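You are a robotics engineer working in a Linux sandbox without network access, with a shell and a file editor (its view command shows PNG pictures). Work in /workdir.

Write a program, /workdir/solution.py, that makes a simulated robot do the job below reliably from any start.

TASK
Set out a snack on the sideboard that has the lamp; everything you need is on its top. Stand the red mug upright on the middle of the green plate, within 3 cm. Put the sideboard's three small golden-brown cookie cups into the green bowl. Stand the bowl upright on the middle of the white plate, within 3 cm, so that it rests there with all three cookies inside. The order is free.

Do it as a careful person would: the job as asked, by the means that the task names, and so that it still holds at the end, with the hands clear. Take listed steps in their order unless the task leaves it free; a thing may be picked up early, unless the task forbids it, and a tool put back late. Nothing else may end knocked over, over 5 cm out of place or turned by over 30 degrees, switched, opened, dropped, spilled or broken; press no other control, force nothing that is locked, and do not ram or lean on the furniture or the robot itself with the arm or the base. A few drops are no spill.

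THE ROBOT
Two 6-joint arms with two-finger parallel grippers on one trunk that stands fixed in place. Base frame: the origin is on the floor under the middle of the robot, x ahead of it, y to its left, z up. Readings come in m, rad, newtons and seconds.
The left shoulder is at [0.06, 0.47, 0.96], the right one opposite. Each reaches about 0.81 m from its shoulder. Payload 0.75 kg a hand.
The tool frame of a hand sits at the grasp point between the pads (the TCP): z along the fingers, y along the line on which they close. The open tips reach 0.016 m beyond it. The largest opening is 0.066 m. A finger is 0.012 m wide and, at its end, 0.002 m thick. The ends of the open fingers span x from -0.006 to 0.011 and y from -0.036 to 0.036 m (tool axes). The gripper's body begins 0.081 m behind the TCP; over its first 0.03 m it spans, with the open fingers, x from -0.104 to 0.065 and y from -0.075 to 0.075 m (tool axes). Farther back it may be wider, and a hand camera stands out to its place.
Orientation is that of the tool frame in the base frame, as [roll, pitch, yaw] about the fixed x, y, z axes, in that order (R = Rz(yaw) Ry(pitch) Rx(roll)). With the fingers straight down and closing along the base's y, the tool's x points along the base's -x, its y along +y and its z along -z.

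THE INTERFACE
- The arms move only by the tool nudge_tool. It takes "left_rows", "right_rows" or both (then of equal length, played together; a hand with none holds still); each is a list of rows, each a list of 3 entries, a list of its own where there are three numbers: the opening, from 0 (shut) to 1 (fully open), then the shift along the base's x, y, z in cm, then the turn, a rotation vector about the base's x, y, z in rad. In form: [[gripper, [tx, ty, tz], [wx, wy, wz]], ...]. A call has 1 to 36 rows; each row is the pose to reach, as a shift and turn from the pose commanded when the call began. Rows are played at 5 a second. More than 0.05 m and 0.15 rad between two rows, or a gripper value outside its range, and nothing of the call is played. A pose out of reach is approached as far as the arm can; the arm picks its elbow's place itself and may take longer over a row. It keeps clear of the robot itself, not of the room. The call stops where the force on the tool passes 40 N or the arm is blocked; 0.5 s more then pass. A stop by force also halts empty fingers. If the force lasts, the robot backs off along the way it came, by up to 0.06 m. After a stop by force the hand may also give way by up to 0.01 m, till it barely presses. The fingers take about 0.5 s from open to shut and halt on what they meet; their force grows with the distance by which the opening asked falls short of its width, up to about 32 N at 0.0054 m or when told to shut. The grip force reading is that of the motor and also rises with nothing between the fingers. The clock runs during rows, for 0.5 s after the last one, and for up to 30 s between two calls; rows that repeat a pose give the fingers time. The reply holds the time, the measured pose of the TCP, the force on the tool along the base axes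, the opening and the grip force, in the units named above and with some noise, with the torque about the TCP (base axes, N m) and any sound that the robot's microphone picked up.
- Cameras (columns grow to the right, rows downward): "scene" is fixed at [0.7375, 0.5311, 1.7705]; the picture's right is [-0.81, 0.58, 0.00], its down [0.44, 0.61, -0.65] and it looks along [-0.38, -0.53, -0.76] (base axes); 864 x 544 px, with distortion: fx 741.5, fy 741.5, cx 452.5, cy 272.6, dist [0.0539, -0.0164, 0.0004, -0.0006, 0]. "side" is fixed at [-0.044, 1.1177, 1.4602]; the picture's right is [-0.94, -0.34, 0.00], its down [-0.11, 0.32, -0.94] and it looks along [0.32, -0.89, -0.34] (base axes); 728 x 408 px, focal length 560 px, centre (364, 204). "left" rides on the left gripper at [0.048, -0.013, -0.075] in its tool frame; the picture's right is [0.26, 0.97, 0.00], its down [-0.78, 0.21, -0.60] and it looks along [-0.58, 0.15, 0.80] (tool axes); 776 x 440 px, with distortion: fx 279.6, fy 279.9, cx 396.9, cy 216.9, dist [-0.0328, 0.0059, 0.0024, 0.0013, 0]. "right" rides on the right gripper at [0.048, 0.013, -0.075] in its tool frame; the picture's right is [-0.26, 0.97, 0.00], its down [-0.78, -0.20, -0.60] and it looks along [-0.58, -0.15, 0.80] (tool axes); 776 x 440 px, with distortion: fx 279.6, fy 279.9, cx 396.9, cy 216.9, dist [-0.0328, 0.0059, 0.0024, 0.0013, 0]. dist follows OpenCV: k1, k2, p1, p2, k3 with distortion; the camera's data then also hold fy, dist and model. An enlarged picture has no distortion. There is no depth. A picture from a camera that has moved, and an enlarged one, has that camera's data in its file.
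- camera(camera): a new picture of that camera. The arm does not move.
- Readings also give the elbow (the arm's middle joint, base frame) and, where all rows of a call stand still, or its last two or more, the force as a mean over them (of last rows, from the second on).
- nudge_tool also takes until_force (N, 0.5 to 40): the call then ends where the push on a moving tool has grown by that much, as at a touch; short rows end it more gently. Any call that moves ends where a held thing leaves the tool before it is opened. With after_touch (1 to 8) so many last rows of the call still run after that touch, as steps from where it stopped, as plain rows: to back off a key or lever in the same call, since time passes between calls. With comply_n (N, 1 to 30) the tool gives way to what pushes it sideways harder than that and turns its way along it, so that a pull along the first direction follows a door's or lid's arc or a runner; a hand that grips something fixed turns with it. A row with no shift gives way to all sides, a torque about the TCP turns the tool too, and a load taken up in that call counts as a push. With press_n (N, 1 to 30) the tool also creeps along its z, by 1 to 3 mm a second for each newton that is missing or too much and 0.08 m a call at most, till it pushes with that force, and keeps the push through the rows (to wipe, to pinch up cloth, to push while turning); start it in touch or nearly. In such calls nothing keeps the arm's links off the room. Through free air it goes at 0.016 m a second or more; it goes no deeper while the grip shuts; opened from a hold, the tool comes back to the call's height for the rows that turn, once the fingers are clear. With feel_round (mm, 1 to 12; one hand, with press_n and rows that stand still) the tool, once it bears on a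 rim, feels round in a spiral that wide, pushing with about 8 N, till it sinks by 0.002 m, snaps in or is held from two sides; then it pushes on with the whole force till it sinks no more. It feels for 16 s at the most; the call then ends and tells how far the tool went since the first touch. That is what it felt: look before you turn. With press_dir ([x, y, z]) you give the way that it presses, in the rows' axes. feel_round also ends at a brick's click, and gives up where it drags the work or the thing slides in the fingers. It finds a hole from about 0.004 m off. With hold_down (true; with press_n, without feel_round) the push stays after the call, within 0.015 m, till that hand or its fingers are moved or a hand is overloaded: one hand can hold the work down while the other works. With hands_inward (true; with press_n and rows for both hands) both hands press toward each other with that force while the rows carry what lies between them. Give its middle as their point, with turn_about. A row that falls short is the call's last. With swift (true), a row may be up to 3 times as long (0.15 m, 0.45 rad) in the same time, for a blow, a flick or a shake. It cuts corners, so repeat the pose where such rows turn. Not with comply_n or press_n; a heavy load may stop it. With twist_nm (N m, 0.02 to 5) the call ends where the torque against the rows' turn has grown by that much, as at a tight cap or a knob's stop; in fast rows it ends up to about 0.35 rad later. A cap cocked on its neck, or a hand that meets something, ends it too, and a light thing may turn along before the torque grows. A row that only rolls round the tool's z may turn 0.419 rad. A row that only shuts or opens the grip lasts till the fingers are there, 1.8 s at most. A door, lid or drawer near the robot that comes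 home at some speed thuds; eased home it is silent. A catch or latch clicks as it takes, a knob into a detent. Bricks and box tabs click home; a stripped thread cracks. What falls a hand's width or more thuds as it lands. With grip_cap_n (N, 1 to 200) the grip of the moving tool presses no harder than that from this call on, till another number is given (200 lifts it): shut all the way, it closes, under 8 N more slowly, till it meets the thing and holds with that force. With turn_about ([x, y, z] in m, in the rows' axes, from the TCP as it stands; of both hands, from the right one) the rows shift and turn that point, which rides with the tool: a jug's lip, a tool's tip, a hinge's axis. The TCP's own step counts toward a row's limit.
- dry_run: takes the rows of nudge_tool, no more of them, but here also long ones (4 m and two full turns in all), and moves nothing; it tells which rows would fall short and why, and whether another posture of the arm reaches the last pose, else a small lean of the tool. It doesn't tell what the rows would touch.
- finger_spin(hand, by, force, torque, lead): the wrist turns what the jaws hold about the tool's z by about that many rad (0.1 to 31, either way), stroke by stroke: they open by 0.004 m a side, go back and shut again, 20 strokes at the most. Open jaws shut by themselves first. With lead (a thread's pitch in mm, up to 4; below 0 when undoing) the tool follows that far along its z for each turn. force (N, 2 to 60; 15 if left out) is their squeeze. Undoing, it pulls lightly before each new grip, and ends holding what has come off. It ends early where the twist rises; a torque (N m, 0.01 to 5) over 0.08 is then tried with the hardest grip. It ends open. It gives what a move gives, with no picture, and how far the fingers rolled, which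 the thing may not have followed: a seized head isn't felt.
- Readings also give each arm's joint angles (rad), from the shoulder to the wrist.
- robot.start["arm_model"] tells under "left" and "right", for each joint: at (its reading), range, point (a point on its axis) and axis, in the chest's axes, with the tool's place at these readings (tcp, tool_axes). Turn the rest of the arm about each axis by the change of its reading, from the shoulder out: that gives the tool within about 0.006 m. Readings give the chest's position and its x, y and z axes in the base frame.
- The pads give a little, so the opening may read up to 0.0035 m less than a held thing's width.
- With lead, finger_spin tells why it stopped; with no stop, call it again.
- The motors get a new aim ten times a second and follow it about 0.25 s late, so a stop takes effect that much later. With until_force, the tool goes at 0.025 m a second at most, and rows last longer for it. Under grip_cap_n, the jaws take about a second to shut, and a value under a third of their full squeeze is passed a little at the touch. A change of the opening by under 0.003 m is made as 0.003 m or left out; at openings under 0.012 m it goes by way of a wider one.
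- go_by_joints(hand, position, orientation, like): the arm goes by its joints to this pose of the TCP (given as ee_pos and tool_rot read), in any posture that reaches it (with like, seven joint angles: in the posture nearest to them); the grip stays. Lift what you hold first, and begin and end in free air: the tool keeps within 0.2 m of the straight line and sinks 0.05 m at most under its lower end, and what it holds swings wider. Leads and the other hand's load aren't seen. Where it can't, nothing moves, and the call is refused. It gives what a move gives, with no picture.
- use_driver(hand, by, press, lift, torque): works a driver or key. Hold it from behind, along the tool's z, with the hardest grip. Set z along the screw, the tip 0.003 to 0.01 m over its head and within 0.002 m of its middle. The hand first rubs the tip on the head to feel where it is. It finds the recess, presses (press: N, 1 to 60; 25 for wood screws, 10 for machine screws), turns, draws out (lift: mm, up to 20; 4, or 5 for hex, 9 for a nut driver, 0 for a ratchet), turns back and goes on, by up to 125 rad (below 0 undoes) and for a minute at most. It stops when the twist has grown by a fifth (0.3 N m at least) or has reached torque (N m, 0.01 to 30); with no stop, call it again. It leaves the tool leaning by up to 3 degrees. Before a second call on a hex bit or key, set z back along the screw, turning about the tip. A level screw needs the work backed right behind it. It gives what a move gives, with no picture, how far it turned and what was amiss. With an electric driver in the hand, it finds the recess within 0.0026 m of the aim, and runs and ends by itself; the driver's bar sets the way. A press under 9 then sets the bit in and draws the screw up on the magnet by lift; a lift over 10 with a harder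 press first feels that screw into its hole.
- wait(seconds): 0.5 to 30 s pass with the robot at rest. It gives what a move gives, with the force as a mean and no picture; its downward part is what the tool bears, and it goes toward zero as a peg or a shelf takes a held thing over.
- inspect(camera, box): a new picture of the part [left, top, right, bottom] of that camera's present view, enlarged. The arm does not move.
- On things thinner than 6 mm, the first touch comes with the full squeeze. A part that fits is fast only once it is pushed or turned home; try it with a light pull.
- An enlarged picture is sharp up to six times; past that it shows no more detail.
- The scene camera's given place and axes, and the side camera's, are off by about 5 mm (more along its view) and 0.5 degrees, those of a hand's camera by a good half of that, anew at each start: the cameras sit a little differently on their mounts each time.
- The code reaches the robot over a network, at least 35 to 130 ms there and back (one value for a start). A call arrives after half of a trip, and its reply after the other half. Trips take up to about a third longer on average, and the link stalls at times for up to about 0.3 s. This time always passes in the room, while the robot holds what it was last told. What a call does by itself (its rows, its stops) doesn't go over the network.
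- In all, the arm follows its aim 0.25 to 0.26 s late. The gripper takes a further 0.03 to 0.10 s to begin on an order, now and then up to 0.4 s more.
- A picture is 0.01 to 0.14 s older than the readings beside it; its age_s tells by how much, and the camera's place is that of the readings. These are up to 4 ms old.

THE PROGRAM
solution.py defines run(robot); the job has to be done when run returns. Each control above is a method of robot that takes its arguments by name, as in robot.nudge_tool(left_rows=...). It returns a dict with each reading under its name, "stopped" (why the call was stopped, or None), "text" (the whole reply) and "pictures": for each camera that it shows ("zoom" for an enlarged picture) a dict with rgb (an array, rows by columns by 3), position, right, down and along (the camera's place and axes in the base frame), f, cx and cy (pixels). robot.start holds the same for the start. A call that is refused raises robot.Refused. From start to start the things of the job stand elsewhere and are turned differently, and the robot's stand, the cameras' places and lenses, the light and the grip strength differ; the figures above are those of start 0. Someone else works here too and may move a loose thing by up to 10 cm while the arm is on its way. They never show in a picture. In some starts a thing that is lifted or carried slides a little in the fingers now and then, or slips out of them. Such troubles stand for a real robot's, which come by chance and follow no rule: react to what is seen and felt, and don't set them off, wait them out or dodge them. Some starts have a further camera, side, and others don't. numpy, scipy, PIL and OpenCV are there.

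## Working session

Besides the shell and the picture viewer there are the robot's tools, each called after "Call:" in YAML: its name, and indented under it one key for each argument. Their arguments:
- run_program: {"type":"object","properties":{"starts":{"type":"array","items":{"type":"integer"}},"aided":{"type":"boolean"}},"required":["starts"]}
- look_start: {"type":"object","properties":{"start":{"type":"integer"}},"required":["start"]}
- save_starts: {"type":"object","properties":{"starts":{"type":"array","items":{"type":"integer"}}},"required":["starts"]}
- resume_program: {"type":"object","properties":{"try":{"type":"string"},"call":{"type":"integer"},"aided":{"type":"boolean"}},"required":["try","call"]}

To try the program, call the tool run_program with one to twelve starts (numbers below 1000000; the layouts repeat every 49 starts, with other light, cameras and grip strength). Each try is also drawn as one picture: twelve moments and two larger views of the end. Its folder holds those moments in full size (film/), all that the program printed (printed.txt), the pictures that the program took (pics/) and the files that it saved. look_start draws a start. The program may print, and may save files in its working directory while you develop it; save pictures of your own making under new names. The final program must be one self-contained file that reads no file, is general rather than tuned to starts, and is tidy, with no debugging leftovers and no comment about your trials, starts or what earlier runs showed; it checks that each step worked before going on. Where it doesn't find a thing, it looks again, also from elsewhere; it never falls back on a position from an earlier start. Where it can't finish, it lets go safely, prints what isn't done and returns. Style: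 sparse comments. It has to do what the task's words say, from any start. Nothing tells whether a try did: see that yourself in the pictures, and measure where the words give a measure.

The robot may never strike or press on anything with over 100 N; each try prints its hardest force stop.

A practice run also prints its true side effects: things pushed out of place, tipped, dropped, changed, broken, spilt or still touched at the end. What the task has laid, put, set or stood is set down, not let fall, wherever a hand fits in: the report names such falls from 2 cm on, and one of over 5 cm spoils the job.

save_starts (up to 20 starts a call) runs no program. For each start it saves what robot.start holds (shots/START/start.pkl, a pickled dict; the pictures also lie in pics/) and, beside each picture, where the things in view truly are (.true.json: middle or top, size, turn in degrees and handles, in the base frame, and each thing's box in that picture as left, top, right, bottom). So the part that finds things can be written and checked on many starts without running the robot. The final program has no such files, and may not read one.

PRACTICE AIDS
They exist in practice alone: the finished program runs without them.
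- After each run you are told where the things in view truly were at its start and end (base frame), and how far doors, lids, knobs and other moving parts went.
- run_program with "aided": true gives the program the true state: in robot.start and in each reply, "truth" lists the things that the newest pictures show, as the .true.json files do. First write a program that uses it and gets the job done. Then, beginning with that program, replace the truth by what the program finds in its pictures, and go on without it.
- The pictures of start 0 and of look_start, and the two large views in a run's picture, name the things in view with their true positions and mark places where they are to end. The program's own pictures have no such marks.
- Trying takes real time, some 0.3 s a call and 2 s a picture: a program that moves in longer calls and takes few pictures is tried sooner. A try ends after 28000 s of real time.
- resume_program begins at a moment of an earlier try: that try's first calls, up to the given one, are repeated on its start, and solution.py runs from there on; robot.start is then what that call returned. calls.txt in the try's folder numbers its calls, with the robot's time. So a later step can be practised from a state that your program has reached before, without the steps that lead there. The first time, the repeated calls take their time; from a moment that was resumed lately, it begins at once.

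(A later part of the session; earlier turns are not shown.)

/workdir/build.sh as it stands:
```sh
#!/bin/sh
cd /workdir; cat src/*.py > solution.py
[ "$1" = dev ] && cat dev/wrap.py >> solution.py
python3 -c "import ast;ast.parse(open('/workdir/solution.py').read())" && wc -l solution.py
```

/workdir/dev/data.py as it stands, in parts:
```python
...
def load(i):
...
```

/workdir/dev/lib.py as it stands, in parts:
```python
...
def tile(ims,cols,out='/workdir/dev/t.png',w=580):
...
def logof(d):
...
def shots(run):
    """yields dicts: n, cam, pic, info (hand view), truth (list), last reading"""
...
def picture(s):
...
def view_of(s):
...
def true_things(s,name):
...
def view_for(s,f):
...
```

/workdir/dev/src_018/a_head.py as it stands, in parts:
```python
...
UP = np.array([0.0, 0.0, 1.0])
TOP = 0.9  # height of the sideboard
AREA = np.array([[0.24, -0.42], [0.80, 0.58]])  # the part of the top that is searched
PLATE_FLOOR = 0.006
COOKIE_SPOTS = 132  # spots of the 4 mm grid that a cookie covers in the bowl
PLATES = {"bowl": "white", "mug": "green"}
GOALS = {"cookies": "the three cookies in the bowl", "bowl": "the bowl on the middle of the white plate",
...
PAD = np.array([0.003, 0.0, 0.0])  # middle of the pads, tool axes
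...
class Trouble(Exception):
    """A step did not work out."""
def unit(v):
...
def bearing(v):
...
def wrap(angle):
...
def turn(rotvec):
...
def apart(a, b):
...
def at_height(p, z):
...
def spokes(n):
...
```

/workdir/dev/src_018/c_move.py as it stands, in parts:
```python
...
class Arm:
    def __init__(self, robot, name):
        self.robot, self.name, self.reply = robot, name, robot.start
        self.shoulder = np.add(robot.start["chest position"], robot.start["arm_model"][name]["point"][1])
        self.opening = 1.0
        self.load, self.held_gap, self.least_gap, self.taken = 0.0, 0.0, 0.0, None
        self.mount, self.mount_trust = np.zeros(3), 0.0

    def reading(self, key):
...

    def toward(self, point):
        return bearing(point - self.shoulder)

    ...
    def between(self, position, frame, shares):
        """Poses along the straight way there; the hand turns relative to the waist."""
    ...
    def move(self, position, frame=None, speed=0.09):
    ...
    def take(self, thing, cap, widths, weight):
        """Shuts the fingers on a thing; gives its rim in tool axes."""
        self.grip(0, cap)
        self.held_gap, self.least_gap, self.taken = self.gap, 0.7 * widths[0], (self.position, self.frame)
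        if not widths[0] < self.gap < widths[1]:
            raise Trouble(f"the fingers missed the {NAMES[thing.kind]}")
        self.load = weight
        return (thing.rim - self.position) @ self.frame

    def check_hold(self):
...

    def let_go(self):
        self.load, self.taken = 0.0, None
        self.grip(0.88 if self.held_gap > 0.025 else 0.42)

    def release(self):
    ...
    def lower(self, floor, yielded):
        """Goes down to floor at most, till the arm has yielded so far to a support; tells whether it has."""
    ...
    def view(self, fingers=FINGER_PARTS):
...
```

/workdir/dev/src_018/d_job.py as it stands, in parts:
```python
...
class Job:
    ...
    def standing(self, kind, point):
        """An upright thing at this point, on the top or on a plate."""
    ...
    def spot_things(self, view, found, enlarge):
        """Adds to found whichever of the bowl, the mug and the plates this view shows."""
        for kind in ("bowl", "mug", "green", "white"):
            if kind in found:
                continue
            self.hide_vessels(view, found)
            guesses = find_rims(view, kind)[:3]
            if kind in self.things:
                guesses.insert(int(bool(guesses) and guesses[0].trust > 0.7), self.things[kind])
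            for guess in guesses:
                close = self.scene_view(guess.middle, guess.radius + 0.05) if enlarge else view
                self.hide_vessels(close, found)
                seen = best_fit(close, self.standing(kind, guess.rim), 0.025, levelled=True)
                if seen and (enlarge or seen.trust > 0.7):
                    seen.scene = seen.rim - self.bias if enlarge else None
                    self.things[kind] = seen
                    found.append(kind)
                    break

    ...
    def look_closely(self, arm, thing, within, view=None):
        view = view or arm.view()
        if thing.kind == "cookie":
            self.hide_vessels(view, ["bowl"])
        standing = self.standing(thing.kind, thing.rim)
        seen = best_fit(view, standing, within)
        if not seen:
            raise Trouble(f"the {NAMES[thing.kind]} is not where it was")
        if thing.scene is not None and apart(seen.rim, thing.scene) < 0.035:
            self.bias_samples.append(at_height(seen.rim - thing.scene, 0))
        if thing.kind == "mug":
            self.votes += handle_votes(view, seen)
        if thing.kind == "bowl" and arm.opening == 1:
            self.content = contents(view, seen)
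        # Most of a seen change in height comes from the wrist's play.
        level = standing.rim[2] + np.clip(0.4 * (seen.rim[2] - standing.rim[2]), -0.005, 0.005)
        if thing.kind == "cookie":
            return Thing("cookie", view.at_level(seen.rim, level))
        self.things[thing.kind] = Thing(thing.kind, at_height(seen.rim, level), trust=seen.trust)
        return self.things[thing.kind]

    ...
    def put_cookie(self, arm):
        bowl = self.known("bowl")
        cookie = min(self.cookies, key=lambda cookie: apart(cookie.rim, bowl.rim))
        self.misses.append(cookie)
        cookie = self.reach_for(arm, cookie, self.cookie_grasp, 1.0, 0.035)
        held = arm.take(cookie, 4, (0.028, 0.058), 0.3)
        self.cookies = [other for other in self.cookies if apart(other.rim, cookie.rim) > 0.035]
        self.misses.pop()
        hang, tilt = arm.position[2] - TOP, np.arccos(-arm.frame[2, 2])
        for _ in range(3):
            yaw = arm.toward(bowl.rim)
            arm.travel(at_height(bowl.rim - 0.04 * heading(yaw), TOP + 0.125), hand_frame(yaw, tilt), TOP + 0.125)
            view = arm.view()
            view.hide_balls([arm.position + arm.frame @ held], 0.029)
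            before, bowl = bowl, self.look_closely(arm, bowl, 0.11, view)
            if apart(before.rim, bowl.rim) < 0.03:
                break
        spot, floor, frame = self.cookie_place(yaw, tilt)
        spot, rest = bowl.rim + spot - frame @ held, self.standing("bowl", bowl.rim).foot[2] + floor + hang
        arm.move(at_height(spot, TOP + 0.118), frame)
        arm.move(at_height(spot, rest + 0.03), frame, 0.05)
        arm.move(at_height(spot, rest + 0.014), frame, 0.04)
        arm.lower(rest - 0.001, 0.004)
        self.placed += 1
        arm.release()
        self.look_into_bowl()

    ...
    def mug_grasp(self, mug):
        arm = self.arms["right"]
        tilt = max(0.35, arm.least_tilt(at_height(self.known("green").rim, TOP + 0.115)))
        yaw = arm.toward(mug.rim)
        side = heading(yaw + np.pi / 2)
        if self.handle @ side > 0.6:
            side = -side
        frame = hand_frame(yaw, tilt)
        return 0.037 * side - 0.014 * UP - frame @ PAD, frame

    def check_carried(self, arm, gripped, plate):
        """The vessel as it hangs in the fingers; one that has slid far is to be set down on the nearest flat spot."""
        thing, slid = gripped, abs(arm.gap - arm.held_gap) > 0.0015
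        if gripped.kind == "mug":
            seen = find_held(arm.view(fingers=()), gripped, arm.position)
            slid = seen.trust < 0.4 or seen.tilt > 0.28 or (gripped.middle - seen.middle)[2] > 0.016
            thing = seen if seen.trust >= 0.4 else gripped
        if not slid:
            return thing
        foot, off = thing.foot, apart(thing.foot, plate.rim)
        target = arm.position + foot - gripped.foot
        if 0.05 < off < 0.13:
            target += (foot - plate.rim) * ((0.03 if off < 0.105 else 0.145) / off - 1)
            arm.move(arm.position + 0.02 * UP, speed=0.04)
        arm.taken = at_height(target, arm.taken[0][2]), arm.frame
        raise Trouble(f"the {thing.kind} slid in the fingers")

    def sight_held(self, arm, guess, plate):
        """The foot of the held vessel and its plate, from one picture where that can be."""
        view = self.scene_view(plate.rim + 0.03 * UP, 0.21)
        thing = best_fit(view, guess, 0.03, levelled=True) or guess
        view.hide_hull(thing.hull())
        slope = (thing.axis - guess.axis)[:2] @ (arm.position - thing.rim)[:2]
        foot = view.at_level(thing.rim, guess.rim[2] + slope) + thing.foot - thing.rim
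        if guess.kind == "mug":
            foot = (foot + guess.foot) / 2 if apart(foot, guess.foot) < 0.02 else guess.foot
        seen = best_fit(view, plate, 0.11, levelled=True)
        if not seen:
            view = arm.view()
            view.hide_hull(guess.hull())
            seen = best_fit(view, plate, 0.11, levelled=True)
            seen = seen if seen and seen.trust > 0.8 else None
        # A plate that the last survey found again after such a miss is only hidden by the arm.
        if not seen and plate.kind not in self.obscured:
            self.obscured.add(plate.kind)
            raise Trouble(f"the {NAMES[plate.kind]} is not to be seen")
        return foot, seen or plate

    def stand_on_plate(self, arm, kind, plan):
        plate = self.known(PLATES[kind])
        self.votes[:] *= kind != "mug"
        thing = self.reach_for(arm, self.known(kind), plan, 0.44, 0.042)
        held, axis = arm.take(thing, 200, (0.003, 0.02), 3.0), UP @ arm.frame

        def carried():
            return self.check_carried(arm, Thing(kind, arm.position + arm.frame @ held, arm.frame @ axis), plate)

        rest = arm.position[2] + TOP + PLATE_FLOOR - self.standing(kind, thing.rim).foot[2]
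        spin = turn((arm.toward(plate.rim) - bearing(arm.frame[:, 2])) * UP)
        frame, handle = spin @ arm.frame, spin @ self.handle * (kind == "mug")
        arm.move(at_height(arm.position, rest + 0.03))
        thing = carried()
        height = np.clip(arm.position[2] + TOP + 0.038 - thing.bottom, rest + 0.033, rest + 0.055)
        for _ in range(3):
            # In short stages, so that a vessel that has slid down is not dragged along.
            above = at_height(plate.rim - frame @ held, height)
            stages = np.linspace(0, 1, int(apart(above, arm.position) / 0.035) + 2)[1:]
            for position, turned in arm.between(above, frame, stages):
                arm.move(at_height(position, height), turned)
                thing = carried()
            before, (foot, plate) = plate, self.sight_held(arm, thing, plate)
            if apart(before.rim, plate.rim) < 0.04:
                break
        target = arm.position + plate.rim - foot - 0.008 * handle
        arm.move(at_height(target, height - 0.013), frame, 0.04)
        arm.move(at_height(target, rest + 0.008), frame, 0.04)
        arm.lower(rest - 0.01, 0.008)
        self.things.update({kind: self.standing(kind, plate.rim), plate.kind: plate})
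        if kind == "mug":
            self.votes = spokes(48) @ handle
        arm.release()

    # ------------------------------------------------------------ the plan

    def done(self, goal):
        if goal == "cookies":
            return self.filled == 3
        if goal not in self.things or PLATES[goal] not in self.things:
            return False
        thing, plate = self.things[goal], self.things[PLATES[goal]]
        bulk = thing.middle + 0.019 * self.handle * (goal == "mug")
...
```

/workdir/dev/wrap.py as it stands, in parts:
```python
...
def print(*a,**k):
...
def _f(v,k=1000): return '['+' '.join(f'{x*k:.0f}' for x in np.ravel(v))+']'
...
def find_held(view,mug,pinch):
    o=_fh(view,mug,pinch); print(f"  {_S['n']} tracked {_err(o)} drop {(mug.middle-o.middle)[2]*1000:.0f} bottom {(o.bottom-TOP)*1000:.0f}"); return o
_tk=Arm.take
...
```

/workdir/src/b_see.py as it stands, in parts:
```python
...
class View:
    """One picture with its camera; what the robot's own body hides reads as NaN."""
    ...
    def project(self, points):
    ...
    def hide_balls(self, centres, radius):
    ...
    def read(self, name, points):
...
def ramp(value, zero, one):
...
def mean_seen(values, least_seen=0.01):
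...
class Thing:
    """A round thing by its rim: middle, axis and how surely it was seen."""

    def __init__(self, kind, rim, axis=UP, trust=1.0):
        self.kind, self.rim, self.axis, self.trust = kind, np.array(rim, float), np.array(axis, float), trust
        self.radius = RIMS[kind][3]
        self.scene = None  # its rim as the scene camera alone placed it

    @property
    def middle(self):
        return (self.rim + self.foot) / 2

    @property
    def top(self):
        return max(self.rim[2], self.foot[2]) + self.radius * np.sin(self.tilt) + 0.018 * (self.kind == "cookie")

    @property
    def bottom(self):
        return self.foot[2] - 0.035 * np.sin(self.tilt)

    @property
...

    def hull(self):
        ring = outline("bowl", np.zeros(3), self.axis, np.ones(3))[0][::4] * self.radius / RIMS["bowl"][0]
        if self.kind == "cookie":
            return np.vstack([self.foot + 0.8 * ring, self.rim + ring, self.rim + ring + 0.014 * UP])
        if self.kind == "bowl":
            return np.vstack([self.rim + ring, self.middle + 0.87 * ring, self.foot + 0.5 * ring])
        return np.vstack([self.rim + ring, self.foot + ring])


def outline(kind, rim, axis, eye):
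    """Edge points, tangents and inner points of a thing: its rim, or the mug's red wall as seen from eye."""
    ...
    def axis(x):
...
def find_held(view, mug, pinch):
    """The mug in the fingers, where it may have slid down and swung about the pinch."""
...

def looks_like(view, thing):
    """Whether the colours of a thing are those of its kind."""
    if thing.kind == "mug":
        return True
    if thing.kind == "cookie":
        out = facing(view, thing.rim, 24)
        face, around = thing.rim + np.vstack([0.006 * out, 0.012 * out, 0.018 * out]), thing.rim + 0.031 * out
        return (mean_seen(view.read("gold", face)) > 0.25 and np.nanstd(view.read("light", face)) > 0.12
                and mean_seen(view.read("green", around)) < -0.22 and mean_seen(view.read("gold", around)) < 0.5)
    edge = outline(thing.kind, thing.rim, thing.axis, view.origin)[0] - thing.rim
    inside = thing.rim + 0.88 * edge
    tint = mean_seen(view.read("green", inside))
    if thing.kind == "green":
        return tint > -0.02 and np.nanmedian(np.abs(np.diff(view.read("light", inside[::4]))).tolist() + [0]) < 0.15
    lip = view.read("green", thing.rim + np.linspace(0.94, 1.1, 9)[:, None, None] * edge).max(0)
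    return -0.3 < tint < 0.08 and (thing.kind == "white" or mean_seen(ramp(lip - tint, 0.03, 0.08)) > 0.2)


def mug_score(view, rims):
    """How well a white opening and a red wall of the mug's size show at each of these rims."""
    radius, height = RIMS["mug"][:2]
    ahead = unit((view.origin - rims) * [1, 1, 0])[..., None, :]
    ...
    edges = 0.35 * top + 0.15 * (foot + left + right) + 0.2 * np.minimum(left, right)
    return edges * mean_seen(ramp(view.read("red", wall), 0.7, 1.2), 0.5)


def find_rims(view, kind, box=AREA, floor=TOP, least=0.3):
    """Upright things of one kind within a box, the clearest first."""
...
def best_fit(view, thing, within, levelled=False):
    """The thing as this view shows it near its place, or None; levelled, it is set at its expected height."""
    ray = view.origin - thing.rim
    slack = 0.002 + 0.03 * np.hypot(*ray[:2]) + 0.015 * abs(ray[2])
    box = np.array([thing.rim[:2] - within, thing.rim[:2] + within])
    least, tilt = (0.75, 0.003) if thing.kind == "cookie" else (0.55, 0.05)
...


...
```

View /workdir/dev/t.png

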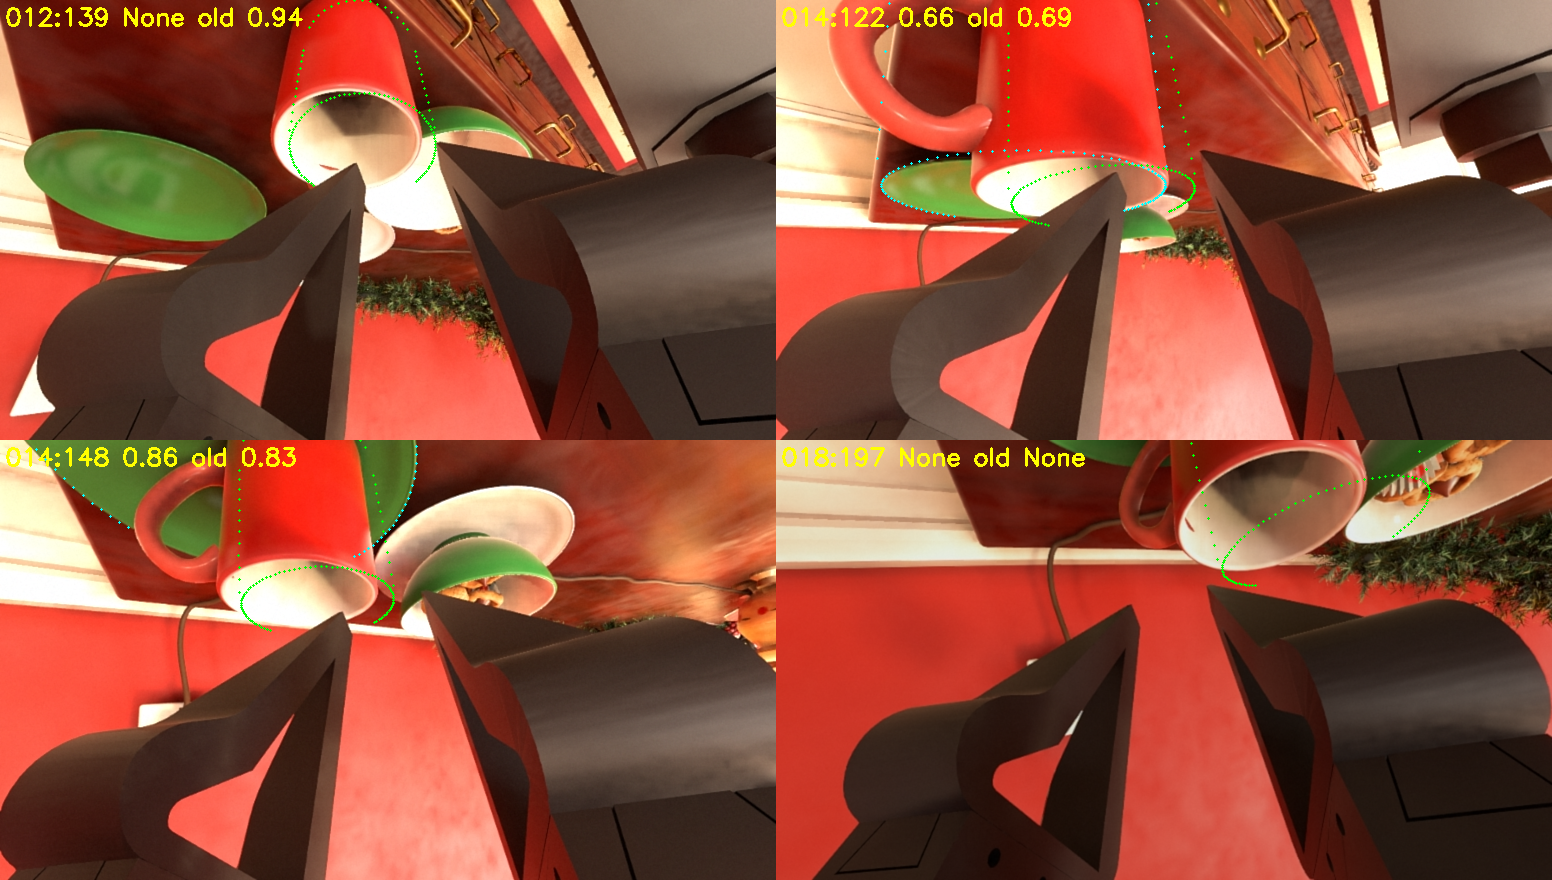

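```bash
cd /workdir/dev; cat > t34.py <<'E'
from lib import *
np.set_printoptions(precision=2)
def st(v,rim,axis):
    lip=outline('mug',rim,axis,v.origin)[0][:80]-rim
    op=rim+np.vstack([0.75*lip,0.4*lip]); wall=rim+lip[20:60]-0.02*axis
    g=v.read('green',op); r=v.read('red',op); w=v.read('red',wall)
    return [np.nanpercentile(g,85),np.nanmedian(g),np.nanmedian(r),np.nanmedian(w),np.isfinite(g).mean(),np.isfinite(w).mean()]
for fn in ('mugset.pkl','mugscene.pkl'):
    D=pickle.load(open(fn,'rb')); A=[]
    for s in D:
        o=s['fit']['out']
        if o is None: continue
        v=view_of(s) if fn=='mugset.pkl' else view_for(s,s['fit'])
        A.append(st(v,o[0],o[1]))
    A=np.array(A); print(fn,np.isnan(A).sum(0)); print(np.nanpercentile(A,[0,1,5,50,95,99,100],axis=0))
E
python3 t34.py
```

```text
mugset.pkl [0 0 0 0 0 0]
[[-0.15 -0.2   0.    1.28  0.47  1.  ]
 [-0.11 -0.18  0.02  1.33  0.51  1.  ]
 [-0.1  -0.16  0.13  1.41  0.64  1.  ]
 [-0.06 -0.11  0.22  1.68  0.82  1.  ]
 [-0.   -0.06  0.33  1.82  1.    1.  ]
 [ 0.   -0.01  0.36  1.86  1.    1.  ]
 [ 0.   -0.    0.41  1.88  1.    1.  ]]
mugscene.pkl [2 2 2 0 0 0]
[[-0.27 -0.34  0.18  0.72  0.    0.1 ]
 [-0.26 -0.32  0.18  0.97  0.03  0.22]
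 [-0.25 -0.29  0.24  1.23  0.22  0.56]
 [-0.14 -0.23  0.46  1.87  1.    1.  ]
 [-0.08 -0.12  0.58  2.47  1.    1.  ]
 [-0.07 -0.09  0.64  2.59  1.    1.  ]
 [-0.03 -0.09  0.68  2.6   1.    1.  ]]
```

```bash
cd /workdir; python3 - <<'E'
p='src/b_see.py'; s=open(p).read()
s=s.replace('''def looks_like(view, thing):
    """Whether the colours of a thing are those of its kind."""
    if thing.kind == "mug":
        return True
    if thing.kind == "cookie":''','''def mug_colours(view, opening, wall):
    """How well these points show a white opening and a red wall."""
    stained = np.maximum(ramp(view.read("green", opening), 0.03, 0.08), ramp(view.read("red", opening), 0.9, 1.3))
    return ramp(mean_seen(stained), 0.45, 0.05) * mean_seen(ramp(view.read("red", wall), 0.7, 1.2), 0.5)


def looks_like(view, thing):
    """Whether the colours of a thing are those of its kind."""
    if thing.kind == "cookie":''')
s=s.replace('''    inside = thing.rim + 0.88 * edge
''','''    if thing.kind == "mug":
        opening = thing.rim + np.vstack([0.75 * edge[:80], 0.4 * edge[:80]])
        return mug_colours(view, opening, thing.rim + edge[20:60] - 0.02 * thing.axis) > 0.6
    inside = thing.rim + 0.88 * edge
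''')
s=s.replace('''    return edges * mean_seen(ramp(view.read("red", wall), 0.7, 1.2), 0.5)
''','''    return edges * mug_colours(view, rims + 0.022 * spokes(8), wall)
''')
open(p,'w').write(s)
E
awk 'length>120' src/*.py; cd dev; sed -i 's/^sel=.*/sel=list(range(len(D)))/' t32.py;  time OMP_NUM_THREADS=1 python3 t32.py
```

```text
184 014_start38 122 0.02 0 [  0.59   6.38 -10.18  -6.04   3.76   0.77]
185 014_start38 124 0.02 0 [ 0.65  6.74 -9.23 -5.    3.03  0.82]
315 018_start70 115 0.11 0 [  0.74  16.89  -5.13 -17.44   3.27   0.75]
318 018_start70 150 0.02 0 [  0.91  18.73  -3.57 -16.82   3.13   0.25]
319 018_start70 152 0.02 0 [  0.91  19.3   -3.05 -15.76   3.34   0.33]
320 018_start70 173 0.11 11 [  0.89  13.55 -11.75 -18.66   7.95   0.65]
321 018_start70 175 0.02 11 [  0.91  19.08 -10.79 -14.96   7.55   0.42]
322 018_start70 184 0.11 11 [  0.88  13.79 -12.01 -18.55   7.7    0.71]
323 018_start70 186 0.02 11 [  0.91  18.47 -10.74 -15.16   7.62   0.32]
324 018_start70 195 0.11 11 [  0.85  13.41 -12.28 -18.48   7.66   0.83]
325 018_start70 197 0.11 11 None
326 018_start70 205 0.11 11 [  0.9   14.57 -12.13 -17.86   7.71   0.53]
327 018_start70 216 0.11 11 [  0.89  15.01 -12.38 -17.97   7.66   0.83]
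328 018_start70 218 0.02 11 [  0.88  17.74 -11.93 -16.84   7.48   0.37]
329 018_start70 229 0.11 11 [  0.86  15.02 -12.51 -17.63   7.59   0.75]
357 356 [0.59 0.75 0.77 0.78 0.82 0.87] [ 2.5  -1.47 -1.43  2.6   0.65] [4.51 4.93 4.24 1.81 0.2 ]
real	2m1.725s
user	3m57.094s
sys	0m1.127s
```

```bash
cd /workdir/dev; cat > t35.py <<'E'
from lib import *
from multiprocessing import Pool
np.set_printoptions(precision=1)
def one(d):
    out=[]
    L=logof(d); S=shots(d)
    for n,name,kw,r in L:
        if name!='took' or r['kind']!='mug': continue
        pre=[s for s in S if s['n']<n and s['cam']=='right'][-1]; post=[s for s in S if s['n']>n and s['cam']=='right']
        if not post or not post[0]['info']['load'] or post[0]['n']>n+4: continue
        post=post[0]; f=pre['fits'][0]
        t=best_fit(view_of(pre),Thing('mug',f['guess']),0.02)
        if t is None: continue
        i=post['info']; v=View(picture(post),i['R']@i['mount'])
        held=(r['rim']-r['p'])@r['R']; g=Thing('mug',i['p']+i['R']@held,i['R']@(UP@r['R']))
        h=find_held(v,g,i['p'])
        pad=i['p']+i['R']@PAD; pad0=r['p']+r['R']@PAD
        m=true_things(post,'mug')
        ax=h.axis@i['R']@r['R'].T   # in take pose
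        fw=unit(r['R'][:,2]*[1,1,0]); sd=np.cross(UP,fw)
        fw2=unit(np.cross(np.cross(h.axis,i['R'][:,2]),h.axis))
        out.append((os.path.basename(d),n,[np.degrees(np.arccos(-r['R'][2,2])),(r['rim']-pad0)[2]*1000,(t.rim-pad0)[2]*1000,(h.rim-pad)@h.axis*1000,(r['rim']-pad0)@fw*1000,(t.rim-pad0)@fw*1000,(h.rim-pad)@fw2*1000,m[0]['tilt'] if m else -1,np.degrees(np.arcsin(ax@fw)),np.degrees(np.arcsin(ax@sd))*np.sign((r['rim']-pad0)@sd),h.trust*100]))
    return out
ds=[d for d in sorted(glob.glob('/workdir/runs/0*')) if int(os.path.basename(d)[:3]) in(13,14,15,16,18)]
R=sum(Pool(2).map(one,ds),[])
pickle.dump(R,open('depth.pkl','wb'))
print('lean usedDepth seenDepth trackedDepth | usedFw seenFw trackedFw | trueTilt swingFw swingIn trust')
for r in sorted(R,key=lambda r:r[2][2]): print(r[0][:3],r[0][9:],r[1],np.array(r[2]))
E
time OMP_NUM_THREADS=1 python3 t35.py
```

```text
lean usedDepth seenDepth trackedDepth | usedFw seenFw trackedFw | trueTilt swingFw swingIn trust
018 70 119 [42.  12.6  5.1  4.1 -0.7  1.   2.6 10.  -6.6 -2.2 81.7]
018 70 154 [ 43.6  15.1   5.1   1.3  -0.9   0.    9.3  19.  -12.5  -2.8  70.8]
014 57 119 [27.7 11.6  8.5  8.  -1.3  0.2 -0.5  2.   0.6 -3.1 70.4]
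014 38 152 [40.7 12.5  8.5 11.3 -0.6  0.6 -0.5  2.  -0.6  1.5 79.4]
016 66 145 [22.9 14.5 10.9 13.3 -0.6  0.9  3.   1.  -1.1  0.5 69.9]
014 38 126 [39.9 15.  11.4 14.3 -2.1 -4.8 -1.9  4.  -1.7  1.5 80.4]
014 52 120 [22.7 16.2 11.6 14.1  3.2  4.8  1.8  7.  -2.1 -0.  70. ]
018 81 124 [20.4 16.  12.  10.5  0.3  1.2  4.2  6.  -1.1  0.5 71.7]
018 71 127 [25.8 15.1 12.1 12.2  0.7  1.3  1.6  4.  -2.5 -1.3 65.7]
015 66 117 [21.9 15.9 12.3 13.9  1.6  2.8  3.8  3.  -1.4  0.8 70.2]
018 75 136 [22.8 17.  12.5 12.4 -0.3  0.5 -1.5  8.  -3.6 -3.9 65.8]
014 37 135 [23.2 16.2 12.8 12.9  1.1  2.5 -0.1  7.  -2.2 -4.3 70.8]
015 67 118 [25.3 17.5 13.1 12.2  0.1  1.   1.4  2.   1.1  0.1 76.1]
018 76 163 [ 22.4  16.6  13.1 -18.5  -0.3  -0.3  23.9  25.   -1.   17.2  59.8]
014 54 114 [20.1 16.1 13.4 15.6  1.2  2.3  4.9  3.  -0.9  1.3 76.7]
014 49 136 [27.3 16.  13.4 15.5 -0.5  0.7  1.4 10.  -9.7 -1.4 76.7]
014 50 117 [27.2 17.  13.6 17.9  1.5  1.8 -0.1  5.  -1.8 -0.4 77.3]
018 78 121 [ 40.6  14.3  13.6   8.9  -0.5  -2.5   3.3  12.  -11.   -0.5  72.6]
018 73 120 [23.2 15.3 13.7 13.2 -0.9 -1.5 -2.3  6.  -0.5 -4.3 68.3]
013 29 118 [ 39.5  15.   14.4  10.   -0.9  -1.3   1.4  13.  -13.2  -1.8  75. ]
015 59 119 [20.8 16.5 14.4 16.2  0.3  1.   2.1  3.  -1.5  0.5 63.1]
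014 53 123 [27.8 16.  14.5 12.3  1.2  0.4  1.6  6.  -1.7 -0.1 73.8]
014 39 117 [20.3 17.3 14.8 15.  -1.3 -1.4  4.   3.  -1.5  1.6 74.5]
016 15 151 [22.5 15.6 14.9 16.2  1.1  1.1  4.1  1.  -1.7  1.1 80.9]
015 65 122 [ 27.3  12.1  15.1  12.   -4.5  -8.3   4.1  10.  -10.5   0.5  79.2]
014 51 135 [19.6 18.7 15.2 16.1  0.6  1.2 -4.3  6.  -0.8 -4.2 65.8]
015 61 120 [19.9 15.8 15.4 15.3  1.6  1.4  1.2  2.   0.  -0.5 77. ]
018 80 120 [23.1 15.9 15.5 16.1 -0.5 -0.3  1.1  2.  -1.2  0.5 75. ]
015 63 124 [41.  11.7 15.5  9.3 -1.1 -1.3  6.9  3.   5.9  2.8 70.9]
015 64 151 [22.  17.3 15.6 17.4  0.2  0.4  2.4  2.  -2.2  0.7 74.1]
014 56 117 [21.4 17.  15.7 15.4  0.6  0.6  2.2  4.  -1.4  0.5 73.5]
015 65 146 [ 27.6  14.3  15.7 -16.3  -1.2  -2.    8.4   8.   -3.2   2.   71.2]
015 69 125 [29.6 16.4 15.8 16.6  0.4  0.2  0.7  2.  -1.   0.5 74.1]
015 60 117 [21.8 17.1 15.8  6.1 -0.6 -1.  19.5  7.   2.8  9.8 51.9]
016 63 132 [40.5 12.8 16.3 16.8 -2.1 -1.2 -4.2  3.  -3.8 -1.6 78.8]
016 15 130 [ 22.3  17.2  16.3 -14.1   0.1  -0.1  30.4  13.   -1.   16.2  70.5]
013 30 142 [28.1 14.7 16.6 14.9 -1.5 -3.7 -2.4  6.  -4.6 -4.8 69.2]
018 72 152 [22.9 15.5 16.6 16.6  0.1 -0.5 -0.9  4.  -3.9 -2.  75.8]
018 77 122 [26.2 16.9 17.  17.2 -0.2 -2.1 -0.9  2.  -1.6  0.  76.1]
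013 28 118 [26.2 18.8 17.2 17.9 -0.4 -0.4  0.2  2.  -0.9  0.3 82. ]
015 68 114 [21.6 16.3 17.5 18.1  0.4 -0.8  1.6  2.  -2.2  0.3 72.5]
015 58 121 [21.8 18.5 17.6 19.9  0.6  1.9  0.4  2.  -2.4  0.3 75.4]
016 36 140 [27.8 17.2 17.8 16.8 -0.2 -0.5 -5.   4.  -2.1 -4.9 66.4]
016 63 159 [40.8 13.6 18.2 18.5 -1.  -1.6 -3.4  4.  -3.9  0.2 74.8]
015 62 118 [22.5 17.5 18.2 16.7 -1.  -2.  -2.7  3.  -2.3 -3.2 62.8]
013 36 119 [28.4 17.5 18.2 17.1 -1.  -4.1  0.8  4.  -2.9  0.2 67.9]
013 34 124 [23.  22.2 18.3 16.8 -2.4 -1.8 -1.6 10.  -5.7 -2.3 75.8]
013 32 120 [21.7 23.2 19.4 17.6 -3.4 -2.6 -3.8  2.   0.5 -3.8 65.2]
013 31 119 [23.9 21.  20.1 20.  -1.6 -0.9  1.2  2.  -1.4  0.3 54.5]
014 55 116 [ 33.4  16.   20.5  17.8  -4.4 -12.   -1.9   4.   -4.6  -3.9  61.5]
013 13 122 [ 22.3  21.4  20.9  18.5  -2.1  -1.7  -1.9  11.  -10.1  -2.1  79.2]
013 30 119 [27.  18.8 21.1 17.2  2.2 -0.8  2.1  8.  -4.1 -0.1 67.5]
018 74 121 [26.7 19.2 21.6 22.1  1.7 -1.   0.5  2.  -2.5  0.6 78. ]
013 17 115 [20.9 24.4 21.7 18.9 -3.  -2.6 -1.8 11.  -1.3 -1.5 51.3]
013 33 119 [25.  20.8 23.  23.   0.1 -5.  -0.2  4.  -3.9 -0.2 71.7]
013 35 138 [20.9 24.1 24.5 20.5 -3.1 -3.7  5.2  9.  -6.2  1.8 72.5]
013 15 127 [21.7 24.4 24.5 24.4 -2.9 -4.  -9.1  9.  -4.5 -5.9 58.3]
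013 35 117 [20.8 27.1 28.7 23.3 -1.4 -2.7  0.3  7.  -5.8 -0.6 66.7]
real	0m39.702s
user	1m10.542s
sys	0m6.868s
```

```bash
cd /workdir/dev; cat > t36.py <<'E'
from lib import *
np.set_printoptions(precision=0)
out={'mug':[],'bowl':[]}
for d in sorted(glob.glob('/workdir/runs/0*')):
    if int(os.path.basename(d)[:3]) not in(14,15,16,18): continue
    L=logof(d)
    for j,(n,name,kw,r) in enumerate(L):
        if name!='took' or r['kind']=='cookie': continue
        k=r['kind']; nm={'mug':'mug','bowl':'cereal bowl'}[k]; h='right' if k=='mug' else 'left'
        def tr(e):
            m=[t for t in (e.get('truth') or []) if t['name']==nm]; return m[0] if m else None
        t0=[tr(e[3]) for e in L[:j] if tr(e[3])][-1]; rows=[]
        pl=[t for e in L[:j] for t in (e[3].get('truth') or []) if t['name']=='side plate'][-2:]
        for e in L[j+1:]:
            if e[1]=='nudge_tool':
                if list(e[2].values())[0][0][0]>0: break
                z=e[3][h+'_ee_pos'][2]-r['p'][2]
                if tr(e[3]) and z>0.02:
                    t=tr(e[3]); rows.append([z*1000,(t['centre'][2]-t0['centre'][2]-z)*1000,t['tilt'],(t['centre'][2]-t0['centre'][2]-z-0.035*np.sin(np.radians(t['tilt'])))*1000])
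        if rows: out[k].append((os.path.basename(d),np.array(rows)[0],np.array(rows)[-1],min(apart(r['rim'],p['centre']) for p in pl)*1000 if pl else 0))
for k in out:
    a=np.array([np.r_[o[1],o[2],o[3]] for o in out[k]]); print(k,len(a)); print(np.percentile(a,[0,5,15,50,85,95,100],axis=0))
print([ (o[0],o[1],o[2]) for o in out['bowl'] if min(o[1][3],o[2][3])<-16])
E
python3 t36.py; grep -l "bowl slid\|left hand lost" ../runs/01[3-8]*/log.txt; grep -h "Looking again" ../runs/01[3-68]*/log.txt | sort | uniq -c | sort -rn
```

```text
mug 44
[[   26.   -48.     1.   -62.    21.  -972.     0. -1007.    10.]
 [   36.   -33.     2.   -38.    23.   -30.     1.   -30.    28.]
 [   40.    -4.     2.    -9.    25.    -8.     1.   -14.   156.]
 [   42.    -1.     4.    -3.    28.    -1.     4.    -3.   208.]
 [   46.     0.     9.    -2.    34.     1.    10.    -1.   244.]
 [   48.     2.    16.    -1.    52.     2.    22.     0.   254.]
 [   50.     3.    25.    -1.    63.     4.    89.     0.   257.]]
bowl 42
[[ 31. -31.   0. -45.  20. -31.   0. -45. 175.]
 [ 34.  -4.   1.  -7.  21.  -6.   1.  -8. 178.]
 [ 35.  -2.   1.  -3.  23.  -3.   1.  -4. 185.]
 [ 38.  -0.   2.  -1.  25.   3.   3.   1. 222.]
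 [ 39.   1.   4.  -0.  30.   8.   8.   5. 234.]
 [ 42.   1.   6.  -0.  40.  10.  11.   6. 250.]
 [ 43.   2.  23.   0.  42.  16.  23.   9. 256.]]
[('015_start64', array([ 39., -29.,  23., -43.]), array([ 39., -29.,  23., -43.])), ('018_start72', array([ 42., -31.,  23., -45.]), array([ 42., -31.,  23., -45.]))]
../runs/013_start36/log.txt
../runs/015_start64/log.txt
../runs/018_start72/log.txt
     24 Looking again: the mug is not where it was.
      9 Looking again: the mug slid in the fingers.
      5 Looking again: the cookie is not where it was.
      4 Looking again: the mug is not to be seen.
      3 Looking again: the bowl slid in the fingers.
      2 Looking again: the right hand lost what it held.
      1 Looking again: the hand could not be lined up with the bowl.
```

```bash
cd /workdir; python3 - <<'E'
def sub(s,a,b):
    assert s.count(a)==1,(s.count(a),a); return s.replace(a,b)
p='src/a_head.py'; s=open(p).read()
s=sub(s,"PLATE_FLOOR = 0.006\n","PLATE_FLOOR = 0.006\nPLATE_HUMP = [0.01, 0.04, 0.155, 0.18], [PLATE_FLOOR, 0.019, 0.019, 0.0]  # to be cleared, by distance from its middle\n")
open(p,'w').write(s)

p='src/b_see.py'; s=open(p).read()
s=sub(s,'''    @property
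    def bottom(self):
        return self.foot[2] - 0.035 * np.sin(self.tilt)

''','''    @property
    def low_edge(self):
        return self.foot + 0.035 * unit(np.cross(self.axis, np.cross(self.axis, UP)))

''')
s=sub(s,'''    def hull(self):
''','''    def rocking(self, point):
        """How a point on it moves as it rocks upright on its low edge."""
        lever = point - self.low_edge
        return turn(self.tilt * unit(np.cross(self.axis, UP))) @ lever - lever

    def hull(self):
''')
s=sub(s,'''    slack = 0.002 + 0.03 * np.hypot(*ray[:2]) + 0.015 * abs(ray[2])
''','''    slack = (0.004 if thing.kind == "mug" else 0.002) + 0.03 * np.hypot(*ray[:2]) + 0.015 * abs(ray[2])
''')
open(p,'w').write(s)

p='src/c_move.py'; s=open(p).read()
s=sub(s,'''        self.mount, self.mount_trust = np.zeros(3), 0.0
''','''        self.gripped = self.hanging = None  # what it holds, in tool axes: as it was taken, and as last seen
        self.mount, self.mount_trust = np.zeros(3), 0.0
''')
s=sub(s,'''    def toward(self, point):
''','''    def in_hand(self, thing):
        return Thing(thing.kind, (thing.rim - self.position) @ self.frame, thing.axis @ self.frame)

    def in_room(self, thing):
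        return Thing(thing.kind, self.position + self.frame @ thing.rim, self.frame @ thing.axis)

    def toward(self, point):
''')
s=sub(s,'''        """Shuts the fingers on a thing; gives its rim in tool axes."""
''','')
s=sub(s,'''        self.load = weight
        return (thing.rim - self.position) @ self.frame
''','''        self.load = weight
        self.gripped = self.hanging = self.in_hand(thing)
''')
s=sub(s,'''    def let_go(self):
''','''    def has_slid(self):
        """Notes how a vessel now hangs in the fingers; where that is not seen, it is taken to hang low."""
        gripped = self.in_room(self.gripped)
        if gripped.kind == "mug":
            seen = find_held(self.view(fingers=()), gripped, self.position)
            if seen.trust > 0.4:
                self.hanging = self.in_hand(seen)
                slide = self.gripped.rim @ self.gripped.axis - self.hanging.rim @ self.hanging.axis
                return slide > 0.01 or seen.tilt > 0.36
        elif abs(self.gap - self.held_gap) < 0.0015:
            return False
        self.hanging = self.in_hand(Thing(gripped.kind, gripped.rim - 0.02 * UP))
        return True

    def height_for(self, level):
        """The hand's height that puts the lowest edge of the held vessel at this level."""
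        return self.position[2] + level - min(self.in_room(self.hanging).low_edge[2], self.in_room(self.gripped).foot[2])

    def set_down(self, level):
        """Lowers a vessel till its low edge touches, rocks it upright and lets go."""
        rock = self.in_room(self.hanging).rocking(self.position)
        lowest = self.position[2] + level - self.in_room(self.gripped).foot[2] - 0.016
        self.move(at_height(self.position, min(self.height_for(level + 0.007), self.position[2] - 0.005)), speed=0.04)
        self.lower(lowest, 0.007)
        if np.linalg.norm(rock) > 0.007:
            self.move(self.position + rock, speed=0.03)
            self.lower(lowest, 0.005)
        self.release()

    def let_go(self):
''')
open(p,'w').write(s)

p='src/d_job.py'; s=open(p).read()
s=sub(s,'''        # Most of a seen change in height comes from the wrist's play.
        level = standing.rim[2] + np.clip(0.4 * (seen.rim[2] - standing.rim[2]), -0.005, 0.005)
        if thing.kind == "cookie":
''','''        rise = seen.rim[2] - standing.rim[2]
        level = standing.rim[2] + (rise if thing.kind == "mug" else np.clip(0.4 * rise, -0.005, 0.005))
        if thing.kind == "cookie":
''')
s=sub(s,'''        held = arm.take(cookie, 4, (0.028, 0.058), 0.3)
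''','''        arm.take(cookie, 4, (0.028, 0.058), 0.3)
''')
s=sub(s,"view.hide_balls([arm.position + arm.frame @ held], 0.029)","view.hide_balls([arm.in_room(arm.gripped).rim], 0.029)")
s=sub(s,'''        spot, rest = bowl.rim + spot - frame @ held, self.standing("bowl", bowl.rim).foot[2] + floor + hang
''','''        spot, rest = bowl.rim + spot - frame @ arm.gripped.rim, self.standing("bowl", bowl.rim).foot[2] + floor + hang
''')
s=sub(s,"0.037 * side - 0.014 * UP","0.037 * side - 0.015 * UP")
a=s.index('    def check_carried('); b=s.index('    def sight_held(')
s=s[:a]+'''    def carry(self, arm, plate, frame, top):
        """Takes a vessel over its plate, low and in short stages; top is the sideboard's height as the arm has it."""
        kind, held = arm.gripped.kind, arm.gripped.rim
        goal = plate.rim - frame @ held
        plates = [plate.rim] + [self.things[name].rim for name in PLATES.values() if name in self.things]
        for position, turned in arm.between(goal, frame, np.linspace(0, 1, int(apart(goal, arm.position) / 0.035) + 2)):
            hump = np.interp(apart(plates, position + turned @ held).min(), *PLATE_HUMP)
            level = top + (hump + 0.013 if kind == "mug" else 0.038)
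            arm.move(at_height(position, arm.height_for(level)), turned, 0.07)
            if arm.has_slid() and apart(plates, arm.in_room(arm.hanging).foot).min() > 0.13:
                arm.set_down(top)
                raise Trouble(f"the {kind} slid in the fingers")
            if arm.height_for(level) > arm.position[2] + 0.006:
                arm.move(at_height(position, arm.height_for(level)), turned, 0.04)

'''+s[b:]
s=sub(s,'''        if guess.kind == "mug":
            foot = (foot + guess.foot) / 2 if apart(foot, guess.foot) < 0.02 else guess.foot
''','')
a=s.index('        held, axis = arm.take(thing, 200'); b=s.index('    # ------------------------------------------------------------ the plan')
s=s[:a]+'''        arm.take(thing, 200, (0.003, 0.02), 3.0)
        play = thing.rim[2] - self.standing(kind, thing.rim).rim[2]
        spin = turn((arm.toward(plate.rim) - bearing(arm.frame[:, 2])) * UP)
        frame, handle = spin @ arm.frame, spin @ self.handle * (kind == "mug")
        for _ in range(3):
            self.carry(arm, plate, frame, TOP + play)
            thing = arm.in_room(arm.hanging)
            thing.rim[2] -= play
            before, (foot, plate) = plate, self.sight_held(arm, thing, plate)
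            if apart(before.rim, plate.rim) < 0.04:
                break
        target = arm.position + plate.rim - foot - 0.008 * handle
        arm.move(at_height(target, min(arm.height_for(TOP + play + 0.025), arm.position[2])), frame, 0.04)
        self.things.update({kind: self.standing(kind, plate.rim), plate.kind: plate})
        if kind == "mug":
            self.votes = spokes(48) @ handle
        arm.set_down(TOP + play + PLATE_FLOOR)

'''+s[b:]
open(p,'w').write(s)
p='dev/wrap.py'; s=open(p).read()
s=s.replace("bottom {(o.bottom-TOP)*1000:.0f}","bottom {(o.low_edge[2]-TOP)*1000:.0f} slide {((mug.rim-pinch)@mug.axis-(o.rim-pinch)@o.axis)*1000:.0f} rock {_f(o.rocking(pinch))}")
open(p,'w').write(s)
E
awk 'length>120 {print FILENAME": "FNR}' src/*.py; grep -n "bottom" src/*.py; ./build.sh dev
```

```text
src/c_move.py: 195
1206 solution.py
```

```bash
cd /workdir; python3 - <<'E'
def sub(s,a,b):
    assert s.count(a)==1,(s.count(a),a); return s.replace(a,b)
p='src/c_move.py'; s=open(p).read()
s=sub(s,'''        return self.position[2] + level - min(self.in_room(self.hanging).low_edge[2], self.in_room(self.gripped).foot[2])
''','''        lowest = min(self.in_room(self.hanging).low_edge[2], self.in_room(self.gripped).foot[2])
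        return self.position[2] + level - lowest
''')
s=sub(s,'''        lowest = self.position[2] + level - self.in_room(self.gripped).foot[2] - 0.016
''','''        floor = self.position[2] + level - self.in_room(self.gripped).foot[2] - 0.016
''')
s=s.replace("self.lower(lowest, ","self.lower(floor, ")
open(p,'w').write(s)
p='src/d_job.py'; s=open(p).read()
s=sub(s,".foot).min() > 0.13:",".foot).min() > 0.14:")
open(p,'w').write(s)
E
awk 'length>120 {print FILENAME": "FNR}' src/*.py; ./build.sh dev; cd dev; cat > t37.py <<'E'
from lib import *
from data import load
for i in range(40):
    s,T=load(i); v=View(s['pictures']['scene']); g=find_rims(v,'mug')[:3]
    r=[(round(x.trust,2),int(apart(x.rim,T['mug'])*1000)) for x in g]
    f=[best_fit(v,x,0.025,True) for x in g]
    if not r or r[0][1]>35 or r[0][0]<0.6 or any(f[k] and r[k][1]>60 for k in range(len(f))) or not f[0]: print(i,r,[x and round(x.trust,2) for x in f])
E
python3 t37.py
```

```text
1207 solution.py
12 [(0.77, 9), (0.5, 465), (0.42, 487)] [0.82, 0.6, 0.59]
13 [(0.86, 18), (0.57, 161), (0.59, 435)] [0.87, None, 0.57]
19 [(1.0, 31), (0.58, 56), (0.53, 413)] [0.91, 0.91, 0.56]
22 [(0.92, 11), (0.71, 433), (0.5, 431)] [0.86, 0.62, 0.62]
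32 [(0.81, 3), (0.41, 470), (0.36, 158)] [0.85, 0.56, None]
```

```bash
cd /workdir/dev; cat > t38.py <<'E'
from lib import *
from data import load
ims=[]
for i in (12,13,22,32):
    s,T=load(i); v=View(s['pictures']['scene']); im=s['pictures']['scene']['rgb'][:,:,::-1].copy()
    for x in find_rims(v,'mug')[:3]:
        f=best_fit(v,x,0.025,True)
        if f:
            for p in v.project(outline('mug',f.rim,f.axis,v.origin)[0]): cv2.circle(im,tuple(int(x) for x in p),1,(255,255,0),-1)
    ims.append(im)
tile(ims,2,w=700)
E
python3 t38.py
```

```text
(no output)
```

View /workdir/dev/t.png

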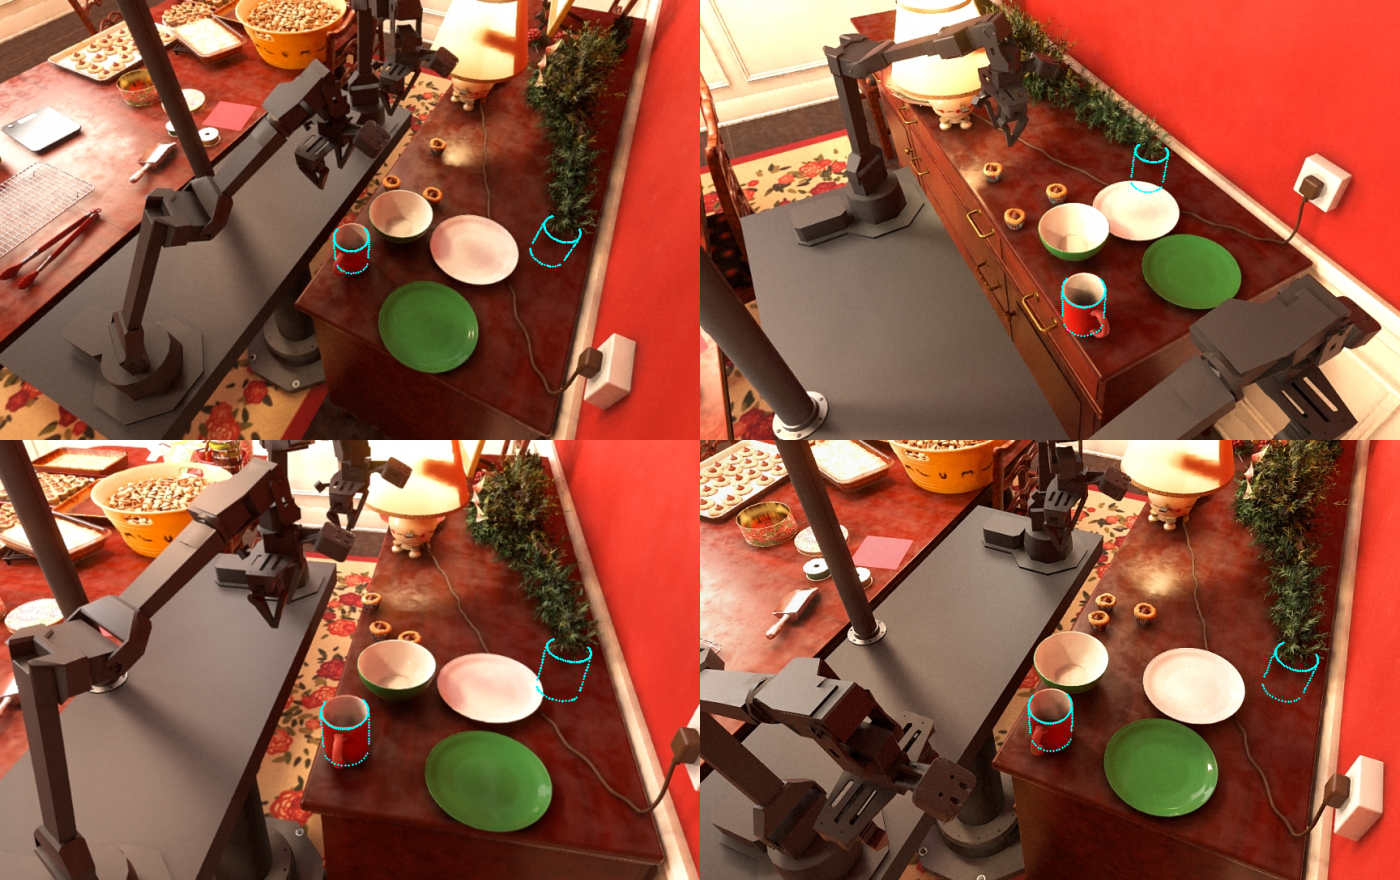

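```bash
cd /workdir; python3 - <<'E'
p='src/d_job.py'; s=open(p).read()
a='if seen and (enlarge or seen.trust > 0.7):'; assert a in s
s=s.replace(a,'if seen and (seen.trust > 0.7 or enlarge and kind != "mug"):')
open(p,'w').write(s)
E
./build.sh dev
```

```text
1207 solution.py
```

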